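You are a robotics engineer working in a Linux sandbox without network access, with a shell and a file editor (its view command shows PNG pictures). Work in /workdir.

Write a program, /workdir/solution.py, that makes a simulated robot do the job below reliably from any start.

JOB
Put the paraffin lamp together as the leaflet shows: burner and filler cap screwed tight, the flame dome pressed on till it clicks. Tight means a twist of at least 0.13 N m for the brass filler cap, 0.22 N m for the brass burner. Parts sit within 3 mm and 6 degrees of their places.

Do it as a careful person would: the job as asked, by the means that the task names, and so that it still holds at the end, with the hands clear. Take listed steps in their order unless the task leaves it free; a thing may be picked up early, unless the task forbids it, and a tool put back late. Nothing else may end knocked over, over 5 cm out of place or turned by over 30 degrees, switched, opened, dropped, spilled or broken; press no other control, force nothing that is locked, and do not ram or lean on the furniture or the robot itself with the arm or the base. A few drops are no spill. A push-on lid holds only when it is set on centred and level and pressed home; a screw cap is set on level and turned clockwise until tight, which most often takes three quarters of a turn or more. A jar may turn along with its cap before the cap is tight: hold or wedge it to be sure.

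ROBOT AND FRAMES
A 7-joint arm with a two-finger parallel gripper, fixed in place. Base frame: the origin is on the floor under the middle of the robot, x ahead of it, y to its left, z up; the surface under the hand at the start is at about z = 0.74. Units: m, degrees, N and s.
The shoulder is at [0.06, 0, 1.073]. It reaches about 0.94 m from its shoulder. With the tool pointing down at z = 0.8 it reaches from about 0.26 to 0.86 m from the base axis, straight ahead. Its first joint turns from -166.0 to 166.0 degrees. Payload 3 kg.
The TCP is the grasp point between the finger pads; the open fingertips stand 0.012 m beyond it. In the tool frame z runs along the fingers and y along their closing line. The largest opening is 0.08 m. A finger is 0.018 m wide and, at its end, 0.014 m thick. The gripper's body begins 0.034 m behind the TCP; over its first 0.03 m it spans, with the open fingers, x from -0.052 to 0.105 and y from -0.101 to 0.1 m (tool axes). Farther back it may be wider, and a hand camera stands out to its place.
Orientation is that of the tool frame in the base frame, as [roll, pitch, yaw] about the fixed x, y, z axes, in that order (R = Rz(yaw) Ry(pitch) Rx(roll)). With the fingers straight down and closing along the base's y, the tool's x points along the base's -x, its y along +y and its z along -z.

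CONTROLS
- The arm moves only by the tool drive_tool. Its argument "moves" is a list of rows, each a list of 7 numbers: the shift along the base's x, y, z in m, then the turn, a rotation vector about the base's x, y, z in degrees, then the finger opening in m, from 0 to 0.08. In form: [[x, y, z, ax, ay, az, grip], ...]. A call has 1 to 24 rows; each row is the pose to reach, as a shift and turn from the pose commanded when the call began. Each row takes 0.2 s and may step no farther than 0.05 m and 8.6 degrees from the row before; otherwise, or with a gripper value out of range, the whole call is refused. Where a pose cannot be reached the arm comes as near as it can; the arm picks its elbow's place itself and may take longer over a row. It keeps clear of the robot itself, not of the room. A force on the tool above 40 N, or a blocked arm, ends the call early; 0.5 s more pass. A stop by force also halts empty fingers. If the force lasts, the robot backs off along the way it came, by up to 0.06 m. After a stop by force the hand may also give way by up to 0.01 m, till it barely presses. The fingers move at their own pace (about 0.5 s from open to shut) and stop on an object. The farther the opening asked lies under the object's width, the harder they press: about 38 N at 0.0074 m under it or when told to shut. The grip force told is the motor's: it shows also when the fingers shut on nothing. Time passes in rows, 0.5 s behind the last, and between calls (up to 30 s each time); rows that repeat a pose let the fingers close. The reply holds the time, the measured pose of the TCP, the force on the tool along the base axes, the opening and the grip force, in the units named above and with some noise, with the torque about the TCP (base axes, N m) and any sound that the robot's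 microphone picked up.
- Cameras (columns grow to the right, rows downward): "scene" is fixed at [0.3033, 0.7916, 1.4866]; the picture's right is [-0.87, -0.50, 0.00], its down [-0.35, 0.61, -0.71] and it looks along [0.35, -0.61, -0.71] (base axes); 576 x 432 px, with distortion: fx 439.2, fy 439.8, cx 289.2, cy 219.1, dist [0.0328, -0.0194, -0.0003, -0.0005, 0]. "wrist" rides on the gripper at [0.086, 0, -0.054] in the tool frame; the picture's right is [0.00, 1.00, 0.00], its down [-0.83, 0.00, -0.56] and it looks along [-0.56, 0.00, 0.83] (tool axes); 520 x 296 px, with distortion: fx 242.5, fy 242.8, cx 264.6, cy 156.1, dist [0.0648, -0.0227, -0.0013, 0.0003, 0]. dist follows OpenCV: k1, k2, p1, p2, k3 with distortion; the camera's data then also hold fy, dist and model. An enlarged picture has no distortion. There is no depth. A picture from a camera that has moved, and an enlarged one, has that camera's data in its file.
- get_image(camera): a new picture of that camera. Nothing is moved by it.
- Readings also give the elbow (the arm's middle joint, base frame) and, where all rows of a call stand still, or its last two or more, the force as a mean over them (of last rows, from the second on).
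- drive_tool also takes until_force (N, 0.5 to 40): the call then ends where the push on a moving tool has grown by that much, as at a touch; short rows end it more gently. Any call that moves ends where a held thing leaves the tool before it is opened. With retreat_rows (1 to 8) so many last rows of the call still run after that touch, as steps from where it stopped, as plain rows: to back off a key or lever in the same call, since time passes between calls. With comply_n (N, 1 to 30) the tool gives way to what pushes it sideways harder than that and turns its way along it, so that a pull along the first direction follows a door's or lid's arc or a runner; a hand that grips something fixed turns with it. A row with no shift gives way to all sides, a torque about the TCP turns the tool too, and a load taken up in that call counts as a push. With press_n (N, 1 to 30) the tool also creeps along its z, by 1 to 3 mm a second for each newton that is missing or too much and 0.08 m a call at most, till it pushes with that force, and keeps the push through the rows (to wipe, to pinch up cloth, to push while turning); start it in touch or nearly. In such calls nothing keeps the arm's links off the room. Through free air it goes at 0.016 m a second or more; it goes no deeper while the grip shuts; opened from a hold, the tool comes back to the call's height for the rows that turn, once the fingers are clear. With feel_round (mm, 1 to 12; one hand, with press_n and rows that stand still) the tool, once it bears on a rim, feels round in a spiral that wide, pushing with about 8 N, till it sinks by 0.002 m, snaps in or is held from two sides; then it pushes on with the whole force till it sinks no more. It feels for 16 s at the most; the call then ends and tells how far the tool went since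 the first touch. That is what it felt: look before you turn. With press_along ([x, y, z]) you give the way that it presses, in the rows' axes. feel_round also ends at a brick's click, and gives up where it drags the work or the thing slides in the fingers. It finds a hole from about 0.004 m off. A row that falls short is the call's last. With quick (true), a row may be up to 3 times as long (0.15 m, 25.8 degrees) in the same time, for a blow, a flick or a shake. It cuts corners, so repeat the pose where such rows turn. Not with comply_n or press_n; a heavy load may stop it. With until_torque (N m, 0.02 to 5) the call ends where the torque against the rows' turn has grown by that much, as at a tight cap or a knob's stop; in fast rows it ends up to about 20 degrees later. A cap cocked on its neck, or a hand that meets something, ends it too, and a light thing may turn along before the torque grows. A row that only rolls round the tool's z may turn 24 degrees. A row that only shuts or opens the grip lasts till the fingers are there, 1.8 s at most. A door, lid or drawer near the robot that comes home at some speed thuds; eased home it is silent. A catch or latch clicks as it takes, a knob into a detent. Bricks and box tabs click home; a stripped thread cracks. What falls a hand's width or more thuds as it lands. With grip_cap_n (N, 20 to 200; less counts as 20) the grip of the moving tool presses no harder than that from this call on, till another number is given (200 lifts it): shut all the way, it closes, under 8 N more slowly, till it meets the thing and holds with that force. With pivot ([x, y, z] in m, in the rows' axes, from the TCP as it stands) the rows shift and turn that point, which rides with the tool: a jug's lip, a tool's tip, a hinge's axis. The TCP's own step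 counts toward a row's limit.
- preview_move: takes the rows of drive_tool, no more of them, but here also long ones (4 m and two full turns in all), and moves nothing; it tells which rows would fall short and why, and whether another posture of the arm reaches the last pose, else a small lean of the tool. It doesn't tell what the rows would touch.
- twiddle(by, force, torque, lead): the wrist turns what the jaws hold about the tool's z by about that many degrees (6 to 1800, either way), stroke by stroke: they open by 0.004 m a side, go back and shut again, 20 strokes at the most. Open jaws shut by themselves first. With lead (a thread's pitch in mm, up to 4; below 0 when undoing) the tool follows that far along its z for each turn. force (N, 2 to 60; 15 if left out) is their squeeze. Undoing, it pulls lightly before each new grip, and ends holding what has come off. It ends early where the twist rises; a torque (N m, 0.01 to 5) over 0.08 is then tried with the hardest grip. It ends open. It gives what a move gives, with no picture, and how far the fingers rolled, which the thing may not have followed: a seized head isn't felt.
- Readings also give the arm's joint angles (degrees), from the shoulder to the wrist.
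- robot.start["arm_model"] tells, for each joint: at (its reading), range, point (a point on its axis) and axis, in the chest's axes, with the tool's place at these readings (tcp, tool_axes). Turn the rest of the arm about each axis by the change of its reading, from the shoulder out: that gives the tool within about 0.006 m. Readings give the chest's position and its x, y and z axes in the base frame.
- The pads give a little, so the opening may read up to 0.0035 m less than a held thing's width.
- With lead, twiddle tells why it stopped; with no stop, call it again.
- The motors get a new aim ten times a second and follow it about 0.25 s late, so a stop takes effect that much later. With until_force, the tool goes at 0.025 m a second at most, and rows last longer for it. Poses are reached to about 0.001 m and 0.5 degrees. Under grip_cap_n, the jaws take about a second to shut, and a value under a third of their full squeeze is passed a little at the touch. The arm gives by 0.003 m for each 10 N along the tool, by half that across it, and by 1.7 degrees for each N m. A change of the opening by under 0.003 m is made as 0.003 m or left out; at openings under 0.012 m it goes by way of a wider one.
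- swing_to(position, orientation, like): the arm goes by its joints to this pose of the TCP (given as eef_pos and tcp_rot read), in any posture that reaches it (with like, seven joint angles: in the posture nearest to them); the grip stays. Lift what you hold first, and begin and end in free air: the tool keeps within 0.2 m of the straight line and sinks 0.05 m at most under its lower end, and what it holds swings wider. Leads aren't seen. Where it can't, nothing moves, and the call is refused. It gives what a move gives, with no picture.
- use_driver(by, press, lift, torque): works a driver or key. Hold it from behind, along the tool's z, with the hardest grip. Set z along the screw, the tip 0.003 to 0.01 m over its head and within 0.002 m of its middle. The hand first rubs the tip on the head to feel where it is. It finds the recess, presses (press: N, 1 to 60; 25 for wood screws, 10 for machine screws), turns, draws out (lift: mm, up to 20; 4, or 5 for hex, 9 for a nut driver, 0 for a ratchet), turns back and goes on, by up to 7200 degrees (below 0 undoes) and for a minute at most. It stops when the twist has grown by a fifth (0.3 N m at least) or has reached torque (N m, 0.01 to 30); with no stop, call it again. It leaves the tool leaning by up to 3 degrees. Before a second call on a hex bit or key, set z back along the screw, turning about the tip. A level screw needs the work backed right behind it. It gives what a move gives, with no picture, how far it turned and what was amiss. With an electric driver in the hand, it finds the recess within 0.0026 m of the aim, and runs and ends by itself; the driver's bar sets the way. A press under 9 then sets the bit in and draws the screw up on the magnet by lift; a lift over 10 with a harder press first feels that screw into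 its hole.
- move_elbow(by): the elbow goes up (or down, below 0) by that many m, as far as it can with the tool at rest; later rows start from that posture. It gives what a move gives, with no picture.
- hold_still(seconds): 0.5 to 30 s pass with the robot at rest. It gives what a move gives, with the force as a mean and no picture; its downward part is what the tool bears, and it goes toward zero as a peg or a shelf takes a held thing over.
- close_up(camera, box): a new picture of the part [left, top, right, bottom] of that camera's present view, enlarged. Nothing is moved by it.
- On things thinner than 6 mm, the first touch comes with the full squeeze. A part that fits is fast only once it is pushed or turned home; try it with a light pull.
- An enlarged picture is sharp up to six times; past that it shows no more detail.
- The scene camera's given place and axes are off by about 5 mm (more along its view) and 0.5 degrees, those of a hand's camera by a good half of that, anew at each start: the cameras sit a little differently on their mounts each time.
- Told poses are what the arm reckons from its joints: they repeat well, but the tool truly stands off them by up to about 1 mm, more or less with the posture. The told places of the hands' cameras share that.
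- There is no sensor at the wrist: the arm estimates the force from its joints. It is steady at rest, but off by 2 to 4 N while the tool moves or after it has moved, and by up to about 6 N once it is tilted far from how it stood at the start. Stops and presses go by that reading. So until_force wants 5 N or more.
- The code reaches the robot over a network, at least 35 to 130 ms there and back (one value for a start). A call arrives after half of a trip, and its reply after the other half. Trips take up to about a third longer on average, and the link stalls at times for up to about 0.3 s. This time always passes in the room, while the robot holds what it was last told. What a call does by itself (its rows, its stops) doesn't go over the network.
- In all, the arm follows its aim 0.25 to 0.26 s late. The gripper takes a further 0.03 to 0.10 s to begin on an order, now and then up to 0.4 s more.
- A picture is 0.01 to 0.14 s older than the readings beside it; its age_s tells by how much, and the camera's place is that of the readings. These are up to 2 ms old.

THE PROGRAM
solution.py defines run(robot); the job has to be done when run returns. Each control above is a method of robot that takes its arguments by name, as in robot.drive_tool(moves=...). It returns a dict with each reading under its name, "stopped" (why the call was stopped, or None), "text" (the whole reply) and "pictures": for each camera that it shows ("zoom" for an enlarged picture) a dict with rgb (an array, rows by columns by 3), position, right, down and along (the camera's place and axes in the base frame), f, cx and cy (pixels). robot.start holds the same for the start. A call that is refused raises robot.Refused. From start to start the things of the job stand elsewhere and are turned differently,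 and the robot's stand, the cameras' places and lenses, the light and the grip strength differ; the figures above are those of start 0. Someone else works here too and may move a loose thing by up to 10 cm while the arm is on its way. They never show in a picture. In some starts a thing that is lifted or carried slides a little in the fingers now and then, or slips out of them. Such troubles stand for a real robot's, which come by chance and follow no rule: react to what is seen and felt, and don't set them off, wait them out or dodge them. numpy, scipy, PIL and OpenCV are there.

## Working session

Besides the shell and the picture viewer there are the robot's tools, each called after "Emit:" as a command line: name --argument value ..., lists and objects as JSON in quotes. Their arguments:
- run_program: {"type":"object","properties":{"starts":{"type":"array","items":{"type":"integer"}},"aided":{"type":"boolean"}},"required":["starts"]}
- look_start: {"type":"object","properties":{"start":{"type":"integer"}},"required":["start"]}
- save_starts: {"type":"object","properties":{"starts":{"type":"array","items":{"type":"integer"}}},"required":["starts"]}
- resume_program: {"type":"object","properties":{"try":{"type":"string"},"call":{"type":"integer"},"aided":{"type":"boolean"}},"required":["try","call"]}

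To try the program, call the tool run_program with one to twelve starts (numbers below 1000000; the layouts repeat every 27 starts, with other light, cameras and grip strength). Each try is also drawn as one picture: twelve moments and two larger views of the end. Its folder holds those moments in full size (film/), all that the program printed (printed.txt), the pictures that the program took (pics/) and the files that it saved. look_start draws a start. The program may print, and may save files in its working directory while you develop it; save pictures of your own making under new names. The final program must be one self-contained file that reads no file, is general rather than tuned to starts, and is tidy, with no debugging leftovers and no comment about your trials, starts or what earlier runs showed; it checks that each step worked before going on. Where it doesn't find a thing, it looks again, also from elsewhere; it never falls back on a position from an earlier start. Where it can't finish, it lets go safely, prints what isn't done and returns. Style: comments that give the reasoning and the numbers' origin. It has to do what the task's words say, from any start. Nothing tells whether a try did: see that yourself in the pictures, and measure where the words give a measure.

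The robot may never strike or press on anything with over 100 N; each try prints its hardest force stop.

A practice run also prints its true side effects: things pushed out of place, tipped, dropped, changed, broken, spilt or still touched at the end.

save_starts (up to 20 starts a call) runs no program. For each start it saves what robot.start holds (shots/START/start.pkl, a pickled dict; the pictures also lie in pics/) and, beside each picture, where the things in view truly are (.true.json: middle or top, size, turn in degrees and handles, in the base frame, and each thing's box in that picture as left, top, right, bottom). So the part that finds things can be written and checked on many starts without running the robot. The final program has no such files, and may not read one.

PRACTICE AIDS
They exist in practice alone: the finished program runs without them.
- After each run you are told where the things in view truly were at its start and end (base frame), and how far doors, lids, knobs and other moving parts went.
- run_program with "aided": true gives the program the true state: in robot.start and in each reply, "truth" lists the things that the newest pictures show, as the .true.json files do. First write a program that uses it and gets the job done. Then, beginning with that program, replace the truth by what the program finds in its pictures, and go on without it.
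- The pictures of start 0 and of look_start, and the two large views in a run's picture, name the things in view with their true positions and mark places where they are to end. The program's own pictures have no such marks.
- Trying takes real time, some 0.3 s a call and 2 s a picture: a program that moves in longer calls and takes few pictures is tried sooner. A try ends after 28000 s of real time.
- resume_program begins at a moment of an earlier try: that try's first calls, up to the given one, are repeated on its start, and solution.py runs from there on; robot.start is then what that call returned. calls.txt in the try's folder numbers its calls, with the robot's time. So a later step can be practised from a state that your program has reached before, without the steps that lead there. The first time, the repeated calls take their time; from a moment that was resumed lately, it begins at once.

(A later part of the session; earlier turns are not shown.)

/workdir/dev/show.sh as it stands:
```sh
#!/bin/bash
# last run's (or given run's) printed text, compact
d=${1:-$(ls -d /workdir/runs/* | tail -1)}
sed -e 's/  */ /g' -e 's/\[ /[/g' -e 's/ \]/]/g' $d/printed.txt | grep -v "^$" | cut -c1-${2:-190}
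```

```bash
cd /workdir; for r in runs/033*; do echo "#### $r"; dev/show.sh $r 200 | grep -E "DROPPED|Looking|set down|released|study.*tilt ([1-9][0-9]|[5-9])|Stopped|UNWIND|real|parked|Error|stopped|lamp is|MOVED" | grep -v "on purpose\|grew by"| cut -c1-165; done
```

```text
#### runs/033_start15
 #120 MOVED brass filler cap [0.742, -0.047, 0.748] t0 -> [0.702, -0.024, 0.748] t0, tcp [0.7415, -0.0472, 0.8068] t=131.9
 #121 MOVED brass filler cap [0.702, -0.024, 0.748] t0 -> [0.692, -0.019, 0.748] t0, tcp None t=None
Looking again: the filler cap is not where it was.
 #123 MOVED brass filler cap [0.692, -0.019, 0.748] t0 -> [0.668, -0.005, 0.748] t0, tcp [0.7415, -0.0475, 0.8069] t=133.1
#185/28 DROPPED filler cap [660. -6.5 816. -50.6 0. 70.] T[682,-33] y25 t180 z740
#229/42 study filler cap 0.75 [681.2 -33.5 754.8] moved [-0.7 0.6 13.8] tilt 179.3 T[682,-33] y25 t180 z740
#244/45 set down filler cap [680.4 -34.8 779.8 -82.5 0. 70.]
#248/45 released tilt 90.8 over 23.0 T[680,-28] y-172 t91 z760
#258/59 study filler cap 0.77 [680.4 -36.8 751.4] moved [-0. -1.7 -1.2] tilt 89.4 T[680,-28] y-173 t90 z737
#274/62 set down filler cap [679. -27.9 760.2 -82.5 0. 40.]
#277/62 released tilt 22.5 over -0.3 T[680,-30] y173 t37 z738
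#384/100 DROPPED wick tube [523. 470.4 838. -4.5 0. 40.] T[523,471] y86 t82 z733
#428/114 study wick tube 0.67 [485.2 474. 743.6] moved [0.7 1. -1.8] tilt 82.1 T[523,471] y86 t82 z733
#444/117 set down wick tube [520.5 470.1 797.4 175.4 0.4 63.3]
#448/117 released tilt 0.4 over 1.2 T[523,470] y95 t0 z740
#558/168 DROPPED burner [355. 299. 824.2 85.4 0. 65.] T[356,307] y-172 t119 z727
#602/182 study burner 0.76 [354.2 291.5 766.4] moved [0.2 1.1 -1.8] tilt 119.0 T[356,307] y-172 t119 z727
#617/185 set down burner [358.5 299.5 780.3 175.5 0. 65.]
Looking again: there is no clear way for the arm.
#618/186 set down burner [358.5 299.5 780.3 175.5 0. 65.]
Looking again: there is no clear way for the arm.
#619/187 set down burner [358.8 299.5 780.2 175.5 0. 65.]
Looking again: there is no clear way for the arm.
#620/188 set down burner [358.8 299.5 780.2 175.5 0. 65.]
Looking again: there is no clear way for the arm.
#621/189 set down burner [358.8 299.5 780.2 175.5 0. 65.]
Looking again: there is no clear way for the arm.
#622/190 set down burner [358.8 299.5 780.2 175.5 0. 65.]
Looking again: there is no clear way for the arm.
#623/191 set down burner [358.8 299.5 780.2 175.5 0. 65.]
Looking again: there is no clear way for the arm.
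#624/192 set down burner [358.8 299.5 780.2 175.5 0. 65.]
Looking again: there is no clear way for the arm.
#625/193 set down burner [358.8 299.5 780.2 175.5 0. 65.]
Looking again: there is no clear way for the arm.
#626/194 set down burner [358.8 299.5 780.2 175.5 0. 65.]
Looking again: there is no clear way for the arm.
#627/195 set down burner [358.8 299.5 780.2 175.5 0. 65.]
Looking again: there is no clear way for the arm.
Stopped: it went wrong too often. Not done: burner, shade ring, chimney holder, flame dome, glass chimney, shade.
#628/196 set down burner [358.8 299.5 780.2 175.5 0. 65.]
The hand could not be parked: there is no clear way for the arm.
real 783 s, cpu 163 s {'drive_tool': (186, 330), 'close_up': (389, 145), 'move_elbow': (6, 6), 'drive_tool/until_force': (40, 75), 'hold_still': (3, 3), 'drive_tool/
real peak MB 362
#### runs/033_start16
#131/23 DROPPED filler cap [459.8 -128.5 816.4 -7.8 0. 70.] T[484,-131] y151 t180 z740
#175/37 study filler cap 0.76 [483.7 -130.3 755.4] moved [1.5 0.8 9.5] tilt 178.8 T[484,-131] y151 t180 z740
#190/40 set down filler cap [461.5 -121.5 775. 82.1 0. 65.]
#194/40 released tilt 91.2 over 18.2 T[461,-128] y172 t91 z755
#203/54 study filler cap 0.73 [461.5 -116.5 751.9] moved [0.8 4.2 -1.] tilt 89.9 T[461,-125] y172 t90 z735
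#218/57 set down filler cap [460.5 -128.6 759.3 82.1 0. 40.]
#222/57 released tilt 19.8 over 1.0 T[461,-127] y-157 t24 z738
#332/95 DROPPED wick tube [449.5 244.5 838.1 12.1 0. 40.] T[507,256] y106 t82 z731
#378/109 study wick tube 0.72 [470. 249.6 744.7] moved [-0.4 0.6 -0.8] tilt 82.6 T[507,256] y106 t82 z731
#393/112 set down wick tube [462.9 258.2 796.2 162.1 -6.3 81.7]
#398/112 released tilt 0.3 over 0.1 T[466,259] y104 t5 z739
Looking again: the wick tube met something on its way down.
#428/133 set down wick tube [468.6 256.9 793.5 192.1 0. -10.]
 #429 drive_tool t=506.7 p=[0.6616, 0.1671, 0.8891] F=[-1.4, 0.3, 0.4] o=0.0063 g=0.1 | stopped in row 8: the held thing left the tool; the commanded pose is now the
Looking again: the wick tube slipped out of the fingers.
#473/147 study wick tube 0.73 [529.3 269.8 744.8] moved [-0.6 0.8 -1.1] tilt 82.5 T[567,263] y-97 t82 z732
#485/150 set down wick tube [474.3 278.8 836.4 74.1 0. -75.]
Looking again: there is no clear way for the arm.
#486/151 set down wick tube [474.3 278.8 836.4 74.1 0. -75.]
Looking again: there is no clear way for the arm.
#487/152 set down wick tube [474.3 278.8 836.4 74.1 0. -75.]
Looking again: there is no clear way for the arm.
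#488/153 set down wick tube [474.3 278.8 836.4 74.1 0. -75.]
Looking again: there is no clear way for the arm.
#489/154 set down wick tube [474.3 278.8 836.4 74.1 0. -75.]
Looking again: there is no clear way for the arm.
#490/155 set down wick tube [474.3 278.8 836.4 74.1 0. -75.]
Looking again: there is no clear way for the arm.
#491/156 set down wick tube [474.3 278.8 836.4 74.1 0. -75.]
Looking again: there is no clear way for the arm.
#492/157 set down wick tube [474.3 278.8 836.4 74.1 0. -75.]
Looking again: there is no clear way for the arm.
Stopped: it went wrong too often. Not done: wick tube, cork washer, burner, shade ring, chimney holder, flame dome, glass chimney, shade.
#493/158 set down wick tube [474.3 278.8 836.4 74.1 0. -75.]
The hand could not be parked: there is no clear way for the arm.
real 644 s, cpu 147 s {'drive_tool': (150, 263), 'close_up': (302, 117), 'drive_tool/until_force': (30, 46), 'hold_still': (2, 2), 'move_elbow': (5, 8), 'drive_tool/
real peak MB 353
#### runs/033_start18
#134/23 DROPPED filler cap [595.1 71.9 816.7 -72.3 0. 70.] T[602,51] y177 t180 z740
#177/37 study filler cap 0.74 [603.1 49.8 755.8] moved [1.1 1.9 13.1] tilt 179.7 T[602,51] y177 t180 z740
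#193/40 set down filler cap [590.3 76.1 775. 137.6 0. 65.]
#197/40 released tilt 91.2 over 17.6 T[595,72] y57 t91 z757
#205/54 study filler cap 0.85 [590.1 76.5 752.7] moved [0.8 0.3 -0.] tilt 90.2 T[595,72] y48 t90 z738
#221/57 set down filler cap [595.5 70.3 759.9 137.6 0. 40.]
#224/57 released tilt 17.2 over 1.5 T[594,72] y-31 t31 z739
#331/95 DROPPED wick tube [538. 454.8 838.1 -6.4 0. 40.] T[536,456] y108 t82 z732
#375/109 study wick tube 0.78 [501.1 459.1 744.9] moved [0.2 1.3 -0.5] tilt 81.9 T[536,456] y108 t82 z732
#390/112 set down wick tube [535.8 455.6 800.8 173.6 -0.6 58.2]
#394/112 released tilt 0.1 over 0.1 T[537,457] y157 t0 z740
#502/162 DROPPED burner [449.7 344. 824.6 111.4 0. 65.] T[451,340] y22 t90 z732
#545/176 study burner 0.84 [458.4 324.3 760.] moved [-0.1 1.4 -1.2] tilt 90.3 T[451,340] y22 t90 z732
#559/179 set down burner [447.9 348.7 782.3 111.6 0. -35.]
#563/179 released tilt 13.4 over -1.8 T[448,347] y-23 t3 z740
#681/219 DROPPED shade ring [719.3 -28. 838.2 -22.4 0. 0.] T[694,-85] y50 t0 z740
#783/252 DROPPED chimney holder [460.3 126.7 815.5 -32.4 0. 85.] T[429,147] y164 t0 z740
#890/284 DROPPED flame dome [567.9 421.2 799.3 169.7 0. 80.] T[598,416] y5 t0 z740
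#1004/321 DROPPED glass chimney [568.1 420.9 865.5 -10.4 0. 35.] T[611,411] y-113 t95 z724
#1048/335 study glass chimney 0.73 [544.8 424.2 769.8] moved [0.6 1.3 -1.1] tilt 94.3 T[611,411] y-113 t95 z724
Looking again: the glass chimney is not where it was.
#1104/351 study glass chimney 0.71 [544.9 424. 769.8] moved [0.9 1.4 -1.] tilt 94.4 T[611,411] y-113 t95 z724
Looking again: the glass chimney is not where it was.
#1158/367 study glass chimney 0.71 [544.8 424. 769.9] moved [0.8 1.4 -0.7] tilt 94.3 T[611,411] y-113 t95 z724
Looking again: the glass chimney is not where it was.
#1211/383 study glass chimney 0.71 [545.1 424.7 768.3] moved [1.3 2.2 -3.] tilt 94.0 T[611,411] y-113 t95 z724
#1225/386 set down glass chimney [565.8 421.5 868.2 169.6 -2.6 71.5]
#1228/386 released tilt 0.4 over -0.4 T[569,422] y-31 t1 z740
The lamp is put together.
real 1565 s, cpu 247 s {'drive_tool': (407, 724), 'close_up': (795, 267), 'drive_tool/until_force': (90, 191), 'hold_still': (7, 9), 'move_elbow': (9, 8), 'drive_too
real peak MB 394
```

```bash
cd /workdir; ls; ls dev; wc -l src/*.py; cat dev/build.sh
```

```text
dev
pics
runs
shots
solution.py
src
start0
ba.pkl
ba.py
ba2.py
brief.sh
build.sh
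chaos.py
ck.pkl
collect.py
drops.txt
dry.py
e1.py
e2.py
e3.py
e4.py
ed.py
ev.py
exp.py
f1.py
f2.py
f3.py
f4.py
f5.py
f6.py
f7.py
geo.py
hooks.py
lib0.py
m1.png
m2.png
mkck.py
mont.py
off.py
pano
prof.py
prof2.py
resume.txt
show.sh
src_v1
survey_solution.py
sv.py
t_cal.py
t_fall.py
t_study.py
tq.py
v1.py
x_head.py
  357 src/a_shapes.py
  236 src/b_arm.py
  316 src/c_vision.py
  189 src/d_find.py
  111 src/e_plan.py
  530 src/f_job.py
 1739 total
#!/bin/bash
cd /workdir && cat src/*.py dev/hooks.py > solution.py && python -c "import ast;ast.parse(open('solution.py').read())" && echo built
```

```bash
cd /workdir; cat src/a_shapes.py src/b_arm.py
```

```text
"""Puts the paraffin lamp together in the leaflet's order.

All parts are solids of revolution. They are found and measured by laying their outlines over the
edges in the pictures. Each one is measured on the table, again in the fingers and again on the
lamp, because the fits leave only about 0.7 mm of play and things may be moved or may slide.

Units are m, degrees and N, unless a number is marked as mm.
"""
import itertools

import cv2
import numpy as np
from scipy.spatial import ConvexHull
from scipy.spatial.transform import Rotation

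MM = 0.001
TABLE = 0.74
UP = np.array([0.0, 0.0, 1.0])


class Trouble(Exception):
    """A step did not work; the text says what was seen or felt."""


def turn(vector):
    """The matrix (or matrices) of a rotation vector in degrees."""
    return Rotation.from_rotvec(np.array(vector, float), degrees=True).as_matrix()


def unit(v):
    return v / np.maximum(np.linalg.norm(v, axis=-1, keepdims=True), 1e-12)


def swing(a, b):
    """The shortest rotation vector, in degrees, that takes the unit vector a to b."""
    axis = np.cross(a, b)
    size = np.linalg.norm(axis)
    if size < 1e-9:
        axis = np.cross(a, np.eye(3)[np.argmin(np.abs(a))])
    return unit(axis) * np.degrees(np.arctan2(size, a @ b))


def grid(*axes):
    """Every combination of the values given for each column."""
    return np.stack(np.meshgrid(*axes, indexing="ij"), -1).reshape(-1, len(axes)).astype(float)


def span(half, step):
    """Values from -half to half, with 0 among them."""
    count = int(round(half / step))
    return np.arange(-count, count + 1) * step


class Pose:
    """A frame. A part's frame has its origin in the middle of its foot and z up its axis."""

    def __init__(self, p, R=np.eye(3)):
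        self.p, self.R = np.array(p, float), R

    def __mul__(self, other):
        return Pose(self.out(other.p), self.R @ other.R)

    def out(self, points):
        return points @ self.R.T + self.p

    def into(self, points):
        return (points - self.p) @ self.R

    def inverse(self):
        return Pose(-self.p @ self.R, self.R.T)

    def moved(self, change, about):
        """Shifted by change[:3] and turned by change[3:], in the axes of the frame `about`."""
        return about * Pose(change[:3], turn(change[3:])) * about.inverse() * self

    @property
    def axis(self):
        return self.R[:, 2]

    @property
    def tilt(self):
        return np.degrees(np.arccos(np.clip(self.R[2, 2], -1, 1)))


# ---------------------------------------------------------------------------------------------
# The parts

SOFT = False  # marks a corner of a profile that shows no edge of its own


class Shape:
    """A solid of revolution, from the (radius, height) corners of its cross-section in mm."""

    def __init__(self, *loops, glass=False):
        self.glass = glass
        corners = [np.array([c[:2] for c in loop]) * MM for loop in loops]
        self.start = np.vstack(corners)
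        self.end = np.vstack([np.roll(c, -1, 0) for c in corners])
        self.circles = [np.array(c) * MM for loop in loops for c in loop if len(c) == 2 and c[0]]
        self.radius, self.height = self.start.max(0)
        self.middle = UP * self.height / 2
        self.reach = np.hypot(self.radius, self.height / 2)
        foot = self.start[self.start[:, 1] == 0, 0].max()
        self.tipping = np.degrees(np.arctan2(foot, self.height / 2))  # the tilt at which it topples
        # It can lie on the longer sides of its profile's hull; these are the tilts.
        hull = ConvexHull(np.vstack([self.start, self.start * [-1, 1]]))
        self.lies = [np.degrees(np.arccos(-nz)) for (nr, nz, _), ends in zip(hull.equations, hull.simplices)
                     if nr > 0.1 and np.linalg.norm(np.subtract(*hull.points[ends])) > 10 * MM]
        self.skin = np.vstack([self.ring(r, z, 24)[0] for r, z in self.start])
        self.faces = np.vstack([self.ring(r, z, 16)[0] for r, z in (self.start + self.end) / 2])
        self.dense = np.vstack([self.ring(r, z, 24)[0] for a, b in zip(self.start, self.end)
                                for r, z in np.linspace(a, b, int(np.hypot(*(b - a)) / MM * 2) + 2)])

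    @staticmethod
    def ring(r, z, count):
        angle = np.arange(count) * 2 * np.pi / count
        c, s = np.cos(angle), np.sin(angle)
        return np.c_[r * c, r * s, np.full(count, z)], np.c_[-s, c, 0 * c]

    def outline(self, eye):
        """Points and tangents of the edges and side contours that show from eye (own frame)."""
        pieces = [self.ring(r, z, int(32 + r / MM)) for r, z in self.circles]
        bearing, distance = np.arctan2(eye[1], eye[0]), np.hypot(eye[0], eye[1]) + 1e-9
        spacing = max(1.5 * MM, self.reach / 25)
        for (r0, z0), (r1, z1) in zip(self.start, self.end):
            if z1 <= z0:
                continue
            # A line of sight grazes a cone where it lies in the cone's tangent plane.
            graze = (r0 + (r1 - r0) / (z1 - z0) * (eye[2] - z0)) / distance
            count = int(np.hypot(r1 - r0, z1 - z0) / spacing)
            if abs(graze) > 0.95 or not count:
                continue
            for angle in bearing + np.array([-1, 1]) * np.arccos(graze):
                out = np.array([np.cos(angle), np.sin(angle), 0])
                a, b = out * r0 + UP * z0, out * r1 + UP * z1
                share = (np.arange(count)[:, None] + 0.5) / count
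                pieces.append((a + share * (b - a), np.tile(unit(b - a), (count, 1))))
        points, tangents = (np.vstack(piece) for piece in zip(*pieces))
        shown = ~self.hides(points + np.c_[unit(points[:, :2]), 0 * points[:, 2]] * 2e-5, eye)
        return points[shown], tangents[shown]

    def hides(self, points, eye):
        """Whether this solid lies between each point and the eye (own frame)."""
        if self.glass:
            return np.zeros(len(points), bool)
        way = unit(eye - points)
        (x, y, z), (dx, dy, dz) = (points + way * 0.3 * MM).T[..., None], way.T[..., None]
        (r0, z0), (r1, z1) = self.start.T, self.end.T
        flat = z0 == z1
        rise = np.where(flat, 1, z1 - z0)
        slope = (r1 - r0) / rise
        r = r0 + slope * (z - z0)
        a = dx * dx + dy * dy - (slope * dz) ** 2
        b = x * dx + y * dy - r * slope * dz
        c = x * x + y * y - r * r
        with np.errstate(all="ignore"):
            t = (z0 - z) / dz
            across = np.hypot(x + t * dx, y + t * dy)
            hit = flat & (t > 0) & ((across - r0) * (across - r1) <= 0)
            for sign in (-1, 1):
                t = (sign * np.sqrt(b * b - a * c) - b) / a
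                share = (z + t * dz - z0) / rise
                hit |= ~flat & (t > 0) & (share >= 0) & (share <= 1)
        return hit.any(1)

    def gaps(self, pose):
        """A function for the distance of points from the thing, taken as solid down to the table."""
        middle = pose.out(self.middle)

        def cells(points):  # a chart in mm: height over the table, distance from the middle
            aside = np.hypot(points[..., 0] - middle[0], points[..., 1] - middle[1])
            return (np.clip((points[..., 2] - TABLE) / MM + 0.5, 0, 499).astype(int),
                    np.clip(aside / MM + 0.5, 0, 299).astype(int))

        tops = np.full(300, -1)
        np.maximum.at(tops, *cells(pose.out(self.dense))[::-1])
        free = (np.arange(500)[:, None] > tops).astype(np.uint8)
        chart = cv2.distanceTransform(free, cv2.DIST_L2, 5) * MM
        return lambda points: chart[cells(points)]


class Slab:
    """A rectangle that is seen by its rim and is solid so many mm under and over its face."""

    def __init__(self, length, width, under, over):
        self.box = np.array([(-length / 2, -width / 2, -under), (length / 2, width / 2, over)]) * MM
        self.skin = np.array([(1, 1, 0), (-1, 1, 0), (-1, -1, 0), (1, -1, 0)]) * self.box[1]
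        self.faces = grid(span(0.8, 0.1), span(0.8, 0.1), [1]) * self.box[1] + UP * 0.1 * MM
        self.middle, self.reach = np.zeros(3), np.linalg.norm(self.box[1])

    def outline(self, eye):
        sides = np.roll(self.skin, -1, 0) - self.skin
        points = self.skin + np.linspace(0.01, 0.99, 40)[:, None, None] * sides
        return points.transpose(1, 0, 2).reshape(-1, 3), np.repeat(unit(sides), 40, 0)

    def hides(self, points, eye):
        return np.zeros(len(points), bool)

    def gaps(self, pose):
        def gap(points):
            points = pose.into(points)
            return np.linalg.norm(points - np.clip(points, *self.box), axis=-1)
        return gap


def washer(inner, outer, height):
    return [(inner, 0), (outer, 0), (outer, height), (inner, height)]


class Part:
    """A thing on the table and what is known of its place.

    tint: its colour against the grey table, as logarithms: red to green, blue to green, lightness.
    seat: height of its foot over the tank's foot on the finished lamp.
    entry: that height where it first meets what it is put over or into.
    proud: how far over its seat it comes to rest before it is screwed or pressed home.
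    width, low: what the fingers span, and how far over its foot their tips stay.
    side: how far from its axis it is gripped. squeeze: how far under its width the fingers aim.
    The lengths are given in mm.
    """

    def __init__(self, name, shape, tint, seat=0, entry=0, proud=0, width=0, low=0, side=0,
                 squeeze=6):
        self.name, self.shape, self.tint = name, shape, np.array(tint)
        self.seat, self.entry, self.proud, self.width, self.low, self.side, self.squeeze = (
            np.array([seat, entry, proud, width, low, side, squeeze]) * MM)
        self.pose = self.charted = None
        self.on_lamp = False
        self.fell = False  # it may lie any way up
        self.missed = []   # places where a close look did not show it
        self.tried = []    # yaws at which it has been gripped
        self.worked = 0    # how often it has been screwed or pressed on its seat
        self.fast = False  # it was felt to be tight or heard to click

    @property
    def middle(self):
        return self.pose.out(self.shape.middle)

    @property
    def skin(self):
        return self.pose.out(self.shape.skin)

    def drop(self):
        """Notes that it has fallen, presumably straight down."""
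        self.fell, self.pose = True, Pose(np.r_[self.middle[:2], TABLE])

    def gap(self, points):
        """The distance of the points from it."""
        if self.charted is not self.pose:
            self.charted, self.chart = self.pose, self.shape.gaps(self.pose)
        return self.chart(points)

    @property
    def marks(self):
        """A few points around its upper end."""
        skin = self.skin
        return skin[np.argsort(-skin[:, 2], kind="stable")[:48:4]]


BRASS, WOOD, GREY = (0.35, -0.95, -0.8), (0.18, -0.37, 0.05), (0, 0, 0)


class Kit:
    """The things on the table. Their profiles were measured in enlarged pictures, to 0.2 mm."""

    def __init__(self):
        self.tank = Part("tank", Shape([
            (0, 0), (65.5, 0), (65.5, 4, SOFT), (30, 25, SOFT), (68.6, 46, SOFT), (70.9, 60, SOFT),
            (70, 76, SOFT), (67.9, 80), (0, 80)]), (-0.5, -0.1, -0.5))
        self.neck = Part("burner neck", Shape([
            (6.7, 0, SOFT), (12.97, 0), (12.97, 12.7), (11.8, 14), (7.9, 14), (6.7, 12.75)]),
            BRASS, seat=80)
        self.filler = Part("filler neck", Shape([
            (0, 0), (7.95, 0), (7.95, 12.8), (6.75, 14, SOFT), (5.75, 14), (0, 14)]), BRASS, seat=80)
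        self.red = Part("red washer", Shape(washer(8.5, 13.5, 4)), (0.92, -0.1, -0.4),
                        seat=80, entry=94, width=27, low=0.4, squeeze=1)
        self.cap = Part("filler cap", Shape([
            (9.6, 0), (12.5, 0), (12.5, 15.2, SOFT), (11.85, 16), (0, 16), (0, 13), (8.4, 13, SOFT),
            (8.4, 1.2)]), (0.25, -0.82, -0.5), seat=84, entry=94, proud=4.5, width=25, low=3)
        self.wick = Part("wick tube", Shape([
            (0, 0), (4.5, 0, SOFT), (5.7, 1.7), (5.7, 28, SOFT), (5.95, 28.2), (5.95, 40.1, SOFT),
            (10.9, 40.1), (10.9, 43), (5.95, 43), (5.95, 69.9), (4.55, 71.2), (4.45, 74.7), (0, 74.7)]),
            (0.1, -0.25, -0.3), seat=54, entry=94, width=11.9, low=46)
        self.cork = Part("cork washer", Shape(washer(13.6, 21, 4)), WOOD,
                         seat=80, entry=129, width=42, low=0.4, squeeze=3)
        self.burner = Part("burner", Shape([
            (14.6, 0), (21, 0), (21, 20), (14, 20, SOFT), (14, 32.7), (12.8, 34), (6.7, 34),
            (6.7, 16, SOFT), (13.4, 16, SOFT), (13.4, 1.2)]),
            BRASS, seat=84, entry=129, proud=6, width=28, low=22.5)
        self.ring = Part("shade ring", Shape(
            [(58, 0), (68.9, 0), (68.9, 14), (65.6, 14), (65.6, 3.7, SOFT), (58, 3.7)],
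            washer(14.6, 27, 3.7)), (0.08, -0.09, -1.45),
            seat=104, entry=129, width=3.3, low=6.5, side=67.25)
        self.holder = Part("chimney holder", Shape([
            (14.7, 0), (28, 0), (28, 16), (25.3, 16), (23.7, 14.4), (23.7, 4, SOFT), (14.7, 4)]),
            BRASS, seat=108, entry=129, width=56, low=1.8)
        self.dome = Part("flame dome", Shape([
            (7.7, 0), (16.05, 0), (16.05, 15.9), (11, 22), (6.7, 22), (6.5, 1.2)]),
            GREY, seat=118, entry=129, proud=1.6, width=32, low=7.5)
        self.chimney = Part("glass chimney", Shape([
            (20, 0, SOFT), (22.8, 0), (22.2, 15, SOFT), (27.2, 38, SOFT), (25.2, 55, SOFT),
            (19.9, 80, SOFT), (18.95, 140), (16.5, 140)], glass=True), (-0.05, 0, 0.15),
            seat=112, entry=134, width=38.2, low=113, squeeze=3)
        self.shade = Part("shade", Shape([
            (62, 0, SOFT), (64.9, 0), (63.9, 20, SOFT), (58.5, 38, SOFT), (50.7, 58, SOFT),
            (34, 73, SOFT), (28.5, 77.6), (28.5, 98), (25.3, 98), (25.3, 78)]), (-0.05, 0, 0.45),
            seat=108, entry=252, width=57, low=79.5)
        # These three only have to be kept clear of.
        self.block = Part("wick block", Shape([
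            (6.5, 0, SOFT), (26, 0), (26, 46), (7.55, 46), (6.5, 45, SOFT)]), WOOD)
        self.board = Part("washer board", Slab(110, 56, 4, 9), WOOD)
        self.leaflet = Part("leaflet", Slab(297, 420, 150, 0), (0, 0, 0.4))

        self.order = [self.red, self.cap, self.wick, self.cork, self.burner, self.ring,
                      self.holder, self.dome, self.chimney, self.shade]
        self.base = {self.red: self.filler, self.cap: self.filler, self.wick: self.neck,
                     self.cork: self.neck, self.burner: self.neck, self.ring: self.burner,
                     self.holder: self.burner, self.dome: self.burner, self.chimney: self.holder,
                     self.shade: self.ring}
        # Large before small: what has been found cannot be taken for something else.
        self.all = [self.tank, self.neck, self.filler, self.leaflet, self.shade, self.ring,
                    self.chimney, self.block, self.holder, self.cork, self.board, self.burner,
                    self.dome, self.wick, self.cap, self.red]
        self.tank.on_lamp = self.neck.on_lamp = self.filler.on_lamp = True

    def placed(self, but=None):
        """The things whose place is known."""
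        return [part for part in self.all if part.pose is not None and part is not but]

    def seat_of(self, part):
        base = self.base[part]
        return base.pose.p + UP * (part.seat - base.seat)

    def off_seat(self, part, pose):
        """How far that pose lies beside and over the part's seat; 1 m if it has none yet."""
        if part not in self.base or not self.base[part].on_lamp or self.base[part].pose is None:
            return 1.0, 1.0
        miss = pose.p - self.seat_of(part)
        return np.hypot(miss[0], miss[1]), miss[2]

    def sits(self, part, pose):
        """Whether that pose is on the part's seat.

        The fits have under 1 mm of play, so a part that is down and level but stands to one side
        only shows that the lamp has been dragged.
        """
        beside, over = self.off_seat(part, pose)
        if part.worked:  # it is held truer than the pictures show, and would lift the lamp
            return beside < 0.012 and over < part.proud + 5 * MM
        return beside < 6 * MM and pose.tilt < 3.5 and -2 * MM < over < part.proud + 1.5 * MM

    def drag_lamp(self, part):
        """Shifts the lamp to stand under a part that sits on it."""
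        shift = (part.pose.p - self.seat_of(part)) * [1, 1, 0]
        for other in self.all:
            if other.on_lamp:
                other.pose = Pose(other.pose.p + shift)

# ---------------------------------------------------------------------------------------------
# The arm
#
# A stance is the tool's pose as [x, y, z, yaw, lean about x, lean about y]. The lean is taken in
# the yawed frame, so a held part stays upright while the yaw changes, and the yaw is not wrapped,
# so it tells how far the wrist is wound up.

DOWN = np.diag([-1.0, 1.0, -1.0])  # the tool's axes with the fingers down and no yaw
TIP = 0.012                        # the fingertips stand this far beyond the TCP
PAD = 0.009                        # half the side of the square pads
PAD_MIDDLE = np.array([0, 0, TIP - PAD])
OPEN = 0.08


def attitude(stance):
    stance = np.asarray(stance)
    lean = np.concatenate([stance[..., 4:6], 0 * stance[..., :1]], -1)
    return turn(stance[..., 3:4] * UP) @ turn(lean) @ DOWN


def tool_pose(stance):
    return Pose(stance[:3], attitude(stance))


def raised(stance, by):
    return stance + np.array([0, 0, by, 0, 0, 0])


def hand_boxes(opening):
    """The hand as boxes (low corner, high corner) in the tool frame; the first four are fingers.

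    The sizes are from the robot's data and from side pictures of the hand.
    """
    y = opening / 2 / MM
    fingers = [[(-9, y, -6), (9, y + 14, 12)], [(-10.5, y + 8, -34), (10.5, y + 26, -6)]]
    fingers += [[(a[0], -b[1], a[2]), (b[0], -a[1], b[2])] for a, b in fingers]
    rest = [[(-19, -102, -60), (19, 102, -34)], [(-30, -104, -125), (30, 104, -60)],  # body
            [(-53, -14, -80), (-26, 14, -38)],                                       # side box
            [(20, -10, -92), (75, 10, -64)], [(72, -22, -80), (108, 22, -42)]]       # camera
    return np.array(fingers + rest) * MM


def box_skin(boxes, spacing=9 * MM):
    """Points on the faces of the boxes."""
    points = []
    for low, high in boxes:
        inside = grid(*[np.linspace(a, b, int((b - a) / spacing) + 2) for a, b in zip(low, high)])
        points.append(inside[(np.isclose(inside, low) | np.isclose(inside, high)).any(1)])
    return np.vstack(points)


class Linkage:
    """The arm's joints, to tell beforehand what it reaches and where its links will be."""

    def __init__(self, start):
        model, chest = start["arm_model"], np.array(start["chest position"])
        self.at = np.array(model["at"])
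        self.range = np.array(model["range"])
        self.points = np.array(model["point"]) + chest
        self.axes = unit(np.array(model["axis"]))
        self.tool = Pose(np.array(model["tcp"]) + chest,
                         Rotation.from_matrix(np.array(model["tool_axes"]).T).as_matrix())
        self.shoulder = self.points[0]

    def polar(self, p):
        """Bearing and level distance of points from the shoulder."""
        x, y = p[..., 0] - self.shoulder[0], p[..., 1] - self.shoulder[1]
        return np.degrees(np.arctan2(y, x)), np.hypot(x, y)

    def place(self, bearing, radius, z):
        angle = np.radians(bearing)
        return np.stack(np.broadcast_arrays(self.shoulder[0] + radius * np.cos(angle),
                                            self.shoulder[1] + radius * np.sin(angle), z), -1)

    def spare(self, angles):
        """How far the joint that is nearest to its end can still turn."""
        return np.minimum(angles - self.range[:, 0], self.range[:, 1] - angles).min(1)

    def forward(self, angles):
        R, shift = np.tile(np.eye(3), (len(angles), 1, 1)), np.zeros((len(angles), 3))
        points, axes = [], []
        for point, axis, change in zip(self.points, self.axes, (angles - self.at).T):
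            points.append(R @ point + shift)
            axes.append(R @ axis)
            R = R @ turn(change[:, None] * axis)
            shift = points[-1] - R @ point
        return np.stack(points, 1), np.stack(axes, 1), R @ self.tool.p + shift, R @ self.tool.R

    def solve(self, stances):
        """Joint angles with the elbow up, the joints' places, and whether each stance is met."""
        goal = attitude(stances)
        bearing = self.polar(stances)[0]
        angles = np.tile([0.0, 25, 0, 105, 0, 50, 0], (len(stances), 1))
        angles[:, 0], angles[:, 6] = bearing, bearing - stances[:, 3]
        ease = np.array([1, 1, 0.2, 1, 1, 1, 1])  # the third joint swings the elbow aside
        for _ in range(30):
            points, axes, p, R = self.forward(angles)
            # A turn is weighed as the shift that it makes at 0.3 m.
            twist = Rotation.from_matrix(goal @ R.transpose(0, 2, 1)).as_rotvec()
            miss = np.c_[stances[:, :3] - p, 0.3 * twist]
            J = np.concatenate([np.cross(axes, p[:, None] - points), 0.3 * axes], 2) * ease[:, None]
            step = J @ np.linalg.solve(J.transpose(0, 2, 1) @ J + 1e-4 * np.eye(6), miss[..., None])
            step = np.degrees(step[..., 0]) * ease
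            angles += step / np.maximum(1, np.abs(step).max(1, keepdims=True) / 20)
            angles[:, 3] = np.maximum(angles[:, 3], 33)  # the arm is straight at 27 degrees
        # Where the sixth joint nears 0, the hand is in line with the forearm and the wrist flips.
        met = (np.linalg.norm(miss, axis=1) < 0.5 * MM) & (angles[:, 5] > 15)
        return angles, points, met & (self.spare(angles) > 8)


class Arm:
    """Moves the tool and keeps the newest readings.

    Rows count from the commanded pose, `aim`. The measured pose only hunts around it by about
    0.4 mm, so the aim is kept by adding up the moves and is merely trimmed by the readings.
    """

    def __init__(self, robot):
        self.robot = robot
        self.linkage = Linkage(robot.start)
        self.grip = OPEN
        self.held = None     # the part in the fingers
        self.in_hand = None  # its pose in the tool frame
        self.heard = []
        self.take_over(robot.start)

    def note(self, reply):
        self.reply = reply
        self.opening, self.joints = reply["opening"], np.array(reply["joint angles"])
        R = Rotation.from_euler("xyz", reply["tcp_rot"], degrees=True).as_matrix()
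        self.tool = Pose(reply["eef_pos"], R)
        lean = swing((R @ DOWN)[2], UP)
        level = R @ DOWN @ turn(-lean)
        yaw = np.degrees(np.arctan2(level[1, 0], level[0, 0]))
        wound = self.linkage.polar(self.tool.p)[0] - self.joints[6]
        yaw += 360 * round((wound - yaw) / 360)
        self.stance = np.r_[self.tool.p, yaw, lean[:2]]
        self.heard += [line for line in reply["text"].splitlines() if line.startswith("heard")]
        if self.held:
            self.held.pose = self.tool * self.in_hand
        return reply

    def take_over(self, reply):
        """Starts the aim anew after a move that the robot steered by itself."""
        self.note(reply)
        self.aim, self.trims = self.stance, 1
        return reply

    def trim(self):
        """Averages the readings into the aim. Only in free air: a touch bends the arm."""
        miss = self.stance - self.aim
        miss[3] = (miss[3] + 180) % 360 - 180
        far = np.linalg.norm(miss[:3]) > 2 * MM or np.abs(miss[3:]).max() > 1.5
        self.trims = 1 if far else min(self.trims + 1, 10)
        self.aim = self.stance - miss * (1 - 1 / self.trims)

    def send(self, stances, **options):
        """One call of drive_tool through the given stances."""
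        stances, start = np.array(stances), self.aim
        turns = Rotation.from_matrix(attitude(stances) @ attitude(start).T).as_rotvec(degrees=True)
        rows = np.c_[stances[:, :3] - start[:3], turns, np.full(len(stances), self.grip)]
        reply = self.robot.drive_tool(moves=rows.tolist(), **options)
        if self.held and "left the tool" in str(reply["stopped"]):
            self.take_over(reply)
            part, self.held = self.held, None
            part.drop()
            raise Trouble(f"the {part.name} slipped out of the fingers")
        if "out of reach" in reply["text"] and not reply["stopped"]:
            reply["stopped"] = "out of reach"
        if reply["stopped"]:
            return self.take_over(reply)
        self.aim = stances[-1]
        return self.note(reply)

    def press(self, force, stances):
        """Goes through the stances while pushing down with that force."""
        if not self.send(stances, press_n=force, press_along=[0, 0, -1])["stopped"]:
            # The robot has crept down by itself, and the arm is bent by 0.3 mm for each newton.
            self.aim = np.r_[self.aim[:2], self.stance[2] - 0.3 * MM * force, self.aim[3:]]

    def feel_round(self, force):
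        """Lets the robot search for the hole under the held part, in a spiral of 3 mm."""
        self.take_over(self.send([self.aim] * 4, press_n=force, press_along=[0, 0, -1], feel_round=3))

    def rolls(self, yaw, step=20):
        """Stances that only roll the upright tool to that yaw."""
        count = int(abs(yaw - self.aim[3]) / step) + 1
        return np.linspace(self.aim, np.r_[self.aim[:3], yaw, self.aim[4:]], count + 1)[1:]

    def follow(self, path, pace=0.04, **options):
        """Goes along the path, easing in and out; pace is the longest row. Tells if it got there."""
        path = np.vstack([self.aim, path])
        steps = np.diff(path, axis=0)
        rows = np.maximum(np.linalg.norm(steps[:, :3], axis=1) / pace,
                          (abs(steps[:, 3]) + np.linalg.norm(steps[:, 4:], axis=1)) / 7.5)
        marks = np.r_[0, np.cumsum(rows + 1e-9)]
        count = int(marks[-1]) + 3
        speed = np.minimum(np.minimum(np.arange(count), np.arange(count)[::-1]) + 1, 3)
        reached = np.cumsum(speed) / speed.sum() * marks[-1]
        stances = np.stack([np.interp(reached, marks, column) for column in path.T], 1)
        for piece in np.array_split(stances, -(-count // 21)):  # under half a turn to a call
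            if self.send(piece, **options)["stopped"]:
                return False
        return True

    def go(self, stance, pace=0.04, **options):
        return self.follow([stance], pace, **options)

    def feel(self, stance, pace=1.2 * MM, force=6):
        """Goes on slowly and stops at a touch; under 5 N the force estimate itself would stop it."""
        return self.go(stance, pace, until_force=force)

    def fingers(self, opening):
        self.grip = float(np.clip(opening, 0, OPEN))
        self.send([self.aim] * 2)

    def unwind(self):
        """If joints have flipped over, swings them back high above the table."""
        if np.abs(self.linkage.solve(self.stance[None])[0][0] - self.joints).max() < 120:
            return
        climb = np.linspace(0, max(0, TABLE + 0.36 - self.stance[2]), 20)
        self.robot.drive_tool(moves=[[0, 0, z, 0, 0, 0, self.grip] for z in climb.tolist()])
        bearing = self.linkage.polar(self.stance)[0]
        high = np.r_[self.linkage.place(bearing, 0.5, TABLE + 0.4), bearing, 0, 0]
        dbg('UNWIND', self.joints)
        self.take_over(self.robot.swing_to(
            position=high[:3].tolist(), orientation=[180, 0, float(bearing) + 180],
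            like=self.linkage.solve(high[None])[0][0].tolist()))

    def lift_elbow(self):
        """The elbow wanders aside as the tool turns; the plans count on it being up."""
        planned = self.linkage.solve(self.stance[None])[1][0, 3]
        if np.linalg.norm(planned - self.reply["elbow"]) > 0.08:
            self.take_over(self.robot.move_elbow(by=0.3))
```

```bash
cd /workdir; cat src/e_plan.py
```

```text
# ---------------------------------------------------------------------------------------------
# Planning

class Planner:
    """Chooses stances and paths that the arm reaches and that keep it clear of the things."""

    def __init__(self, arm, kit):
        self.arm, self.kit, self.linkage = arm, kit, arm.linkage

    def gap(self, points, but=None):
        """Distance of the points from the nearest thing."""
        gap = np.full(points.shape[:-1], 1.0, np.float32)
        for part in self.kit.placed(but=self.arm.held):
            if part is not but:
                gap = np.minimum(gap, part.gap(points))
        return gap

    def rate(self, stances, opening, but=None, load=True):
        """For each stance: the least gap of hand, load and arm (-1 if out of reach), and a strain.

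        The fingers may come near the table and the part `but`; load tells if the held part counts.
        """
        angles, joints, met = self.linkage.solve(stances)
        gaps = np.full(len(stances), -1.0)
        if met.any():
            R, p = attitude(stances[met]).transpose(0, 2, 1), stances[met, None, :3]
            fingers, body = ((box_skin(boxes) @ R + p).astype(np.float32)
                             for boxes in np.split(hand_boxes(opening), [4]))
            found = [self.gap(fingers, but), self.gap(body), body[..., 2] - TABLE]
            if load and self.arm.held:
                found.append(self.gap(self.arm.in_hand.out(self.arm.held.shape.skin) @ R + p))
            # The forearm and the wrist, as balls of 0.07 m.
            elbow, wrist = joints[met, 3:4], joints[met, 5:6]
            flange = joints[met, 6:7] - 0.08 * R[:, 2:]
            forearm = elbow + np.linspace(0, 1, 7)[:, None] * (wrist - elbow)
            balls = np.concatenate([forearm, (wrist + flange) / 2, flange], 1)
            found += [self.gap(balls) - 0.07, balls[..., 2] - TABLE - 0.07]
            gaps[met] = np.concatenate(found, 1).min(1)
        # An elbow or wrist that is nearly straight, or a joint near its end, is less free.
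        strain = [50 - angles[:, 3], 35 - angles[:, 5], 25 - self.linkage.spare(angles)]
        return gaps, np.maximum(0, strain).sum(0) / 17

    def hidden(self, stances, eye, marks, part):
        """For each stance: the share of the marks on the part that other things hide from the eye."""
        sights = (stances[:, :3] + attitude(stances) @ eye)[:, None] - marks
        points = marks + np.linspace(0.1, 1, 16)[:, None, None, None] * sights
        return (self.gap(points, but=part) == 0).any(0).mean(1)

    def yaws(self, place, step=10):
        """The yaws that the wrist's last joint allows there."""
        return self.linkage.polar(place)[0] + np.arange(-110, 201, step)

    def choose(self, stances, cost, opening, lift=0, but=None, least=2 * MM):
        """The cheapest stance that is clear, also when raised by lift, or None.

        Stances to which the hand is let down are rated 4 mm higher: it may end in touch.
        """
        gaps, strain = self.rate(raised(stances, min(lift, 4 * MM)), opening, but, load=not lift)
        cost = cost + strain + 4 * np.maximum(0, 1 - gaps / 0.02) ** 2
        cost += np.abs(stances[:, 3] - self.arm.aim[3]) / 600
        usable = np.flatnonzero(gaps > least)
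        if len(usable) and lift:
            usable = usable[self.rate(raised(stances[usable], lift), opening)[0] > least]
        return stances[usable[cost[usable].argmin()]] if len(usable) else None

    def sweep(self, place, opening, part):
        """The widest range of yaws, high end first, that the upright tool can roll through there."""
        yaws = self.yaws(place, 5)[::-1]
        stances = np.c_[np.tile(place, (len(yaws), 1)), yaws, np.zeros((len(yaws), 2))]
        clear = self.rate(raised(stances, 4 * MM), opening, part)[0] > 3 * MM
        runs = [yaws[list(run)] for free, run in
                itertools.groupby(range(len(yaws)), clear.__getitem__) if free]
        run = max(runs, key=len, default=[])
        if len(run) < 8:
            raise Trouble(f"the hand has no room to turn the {part.name}")
        return run[0], run[-1]

    def free_spot(self, near):
        """Bare table near that point, between the lamp's bearing and the middle of the reach."""
        bearing, radius = grid(self.linkage.polar(self.kit.tank.pose.p)[0] + span(30, 2),
                               np.arange(0.42, 0.67, 0.02)).T
        spots = self.linkage.place(bearing, radius, TABLE)
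        crowding = np.maximum(0, 0.13 - self.gap(spots))  # room for the hand's half width
        return spots[np.argmin(10 * crowding + np.linalg.norm(spots - near, axis=1))]

    def route(self, goal):
        """A path to the goal: up, around the shoulder at the lowest clear height, and down."""
        start, opening = self.arm.aim, max(self.arm.grip, self.arm.opening)
        (a0, a1), (r0, r1) = self.linkage.polar(np.array([start, goal]))
        distance = np.linalg.norm(goal[:2] - start[:2])
        share = np.linspace(0, 1, 2 + int(distance / 0.025 + abs(goal[3] - start[3]) / 12))
        lowest = min(start[2], goal[2])
        if distance > 0.15 and not self.arm.held:  # over the chimney, even if it has been moved
            lowest = max(lowest, TABLE + 0.18)
        best = None
        # Far out, a hand that is high or leaning is out of reach unless it is drawn in first.
        for extra, inward in sorted(grid(np.arange(0, 0.33, 0.02), [0, 0.04, 0.1, 0.2]), key=sum):
            path = start + share[:, None] * (goal - start)
            radius = r0 + share * (r1 - r0)
            radius -= np.clip(radius - 0.4, 0, inward) * np.minimum(1, 3 * np.sin(np.pi * share))
            path[:, :3] = self.linkage.place(a0 + share * (a1 - a0), radius,
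                                             np.maximum(path[:, 2], lowest + extra))
            gap = self.rate(path, opening)[0].min()
            if best is None or gap > best[0] + MM:
                best = gap, path
            if gap > 0.022:
                break
        if best[0] < 2 * MM:
            raise Trouble("there is no clear way for the arm")
        return np.vstack([best[1], goal])
```

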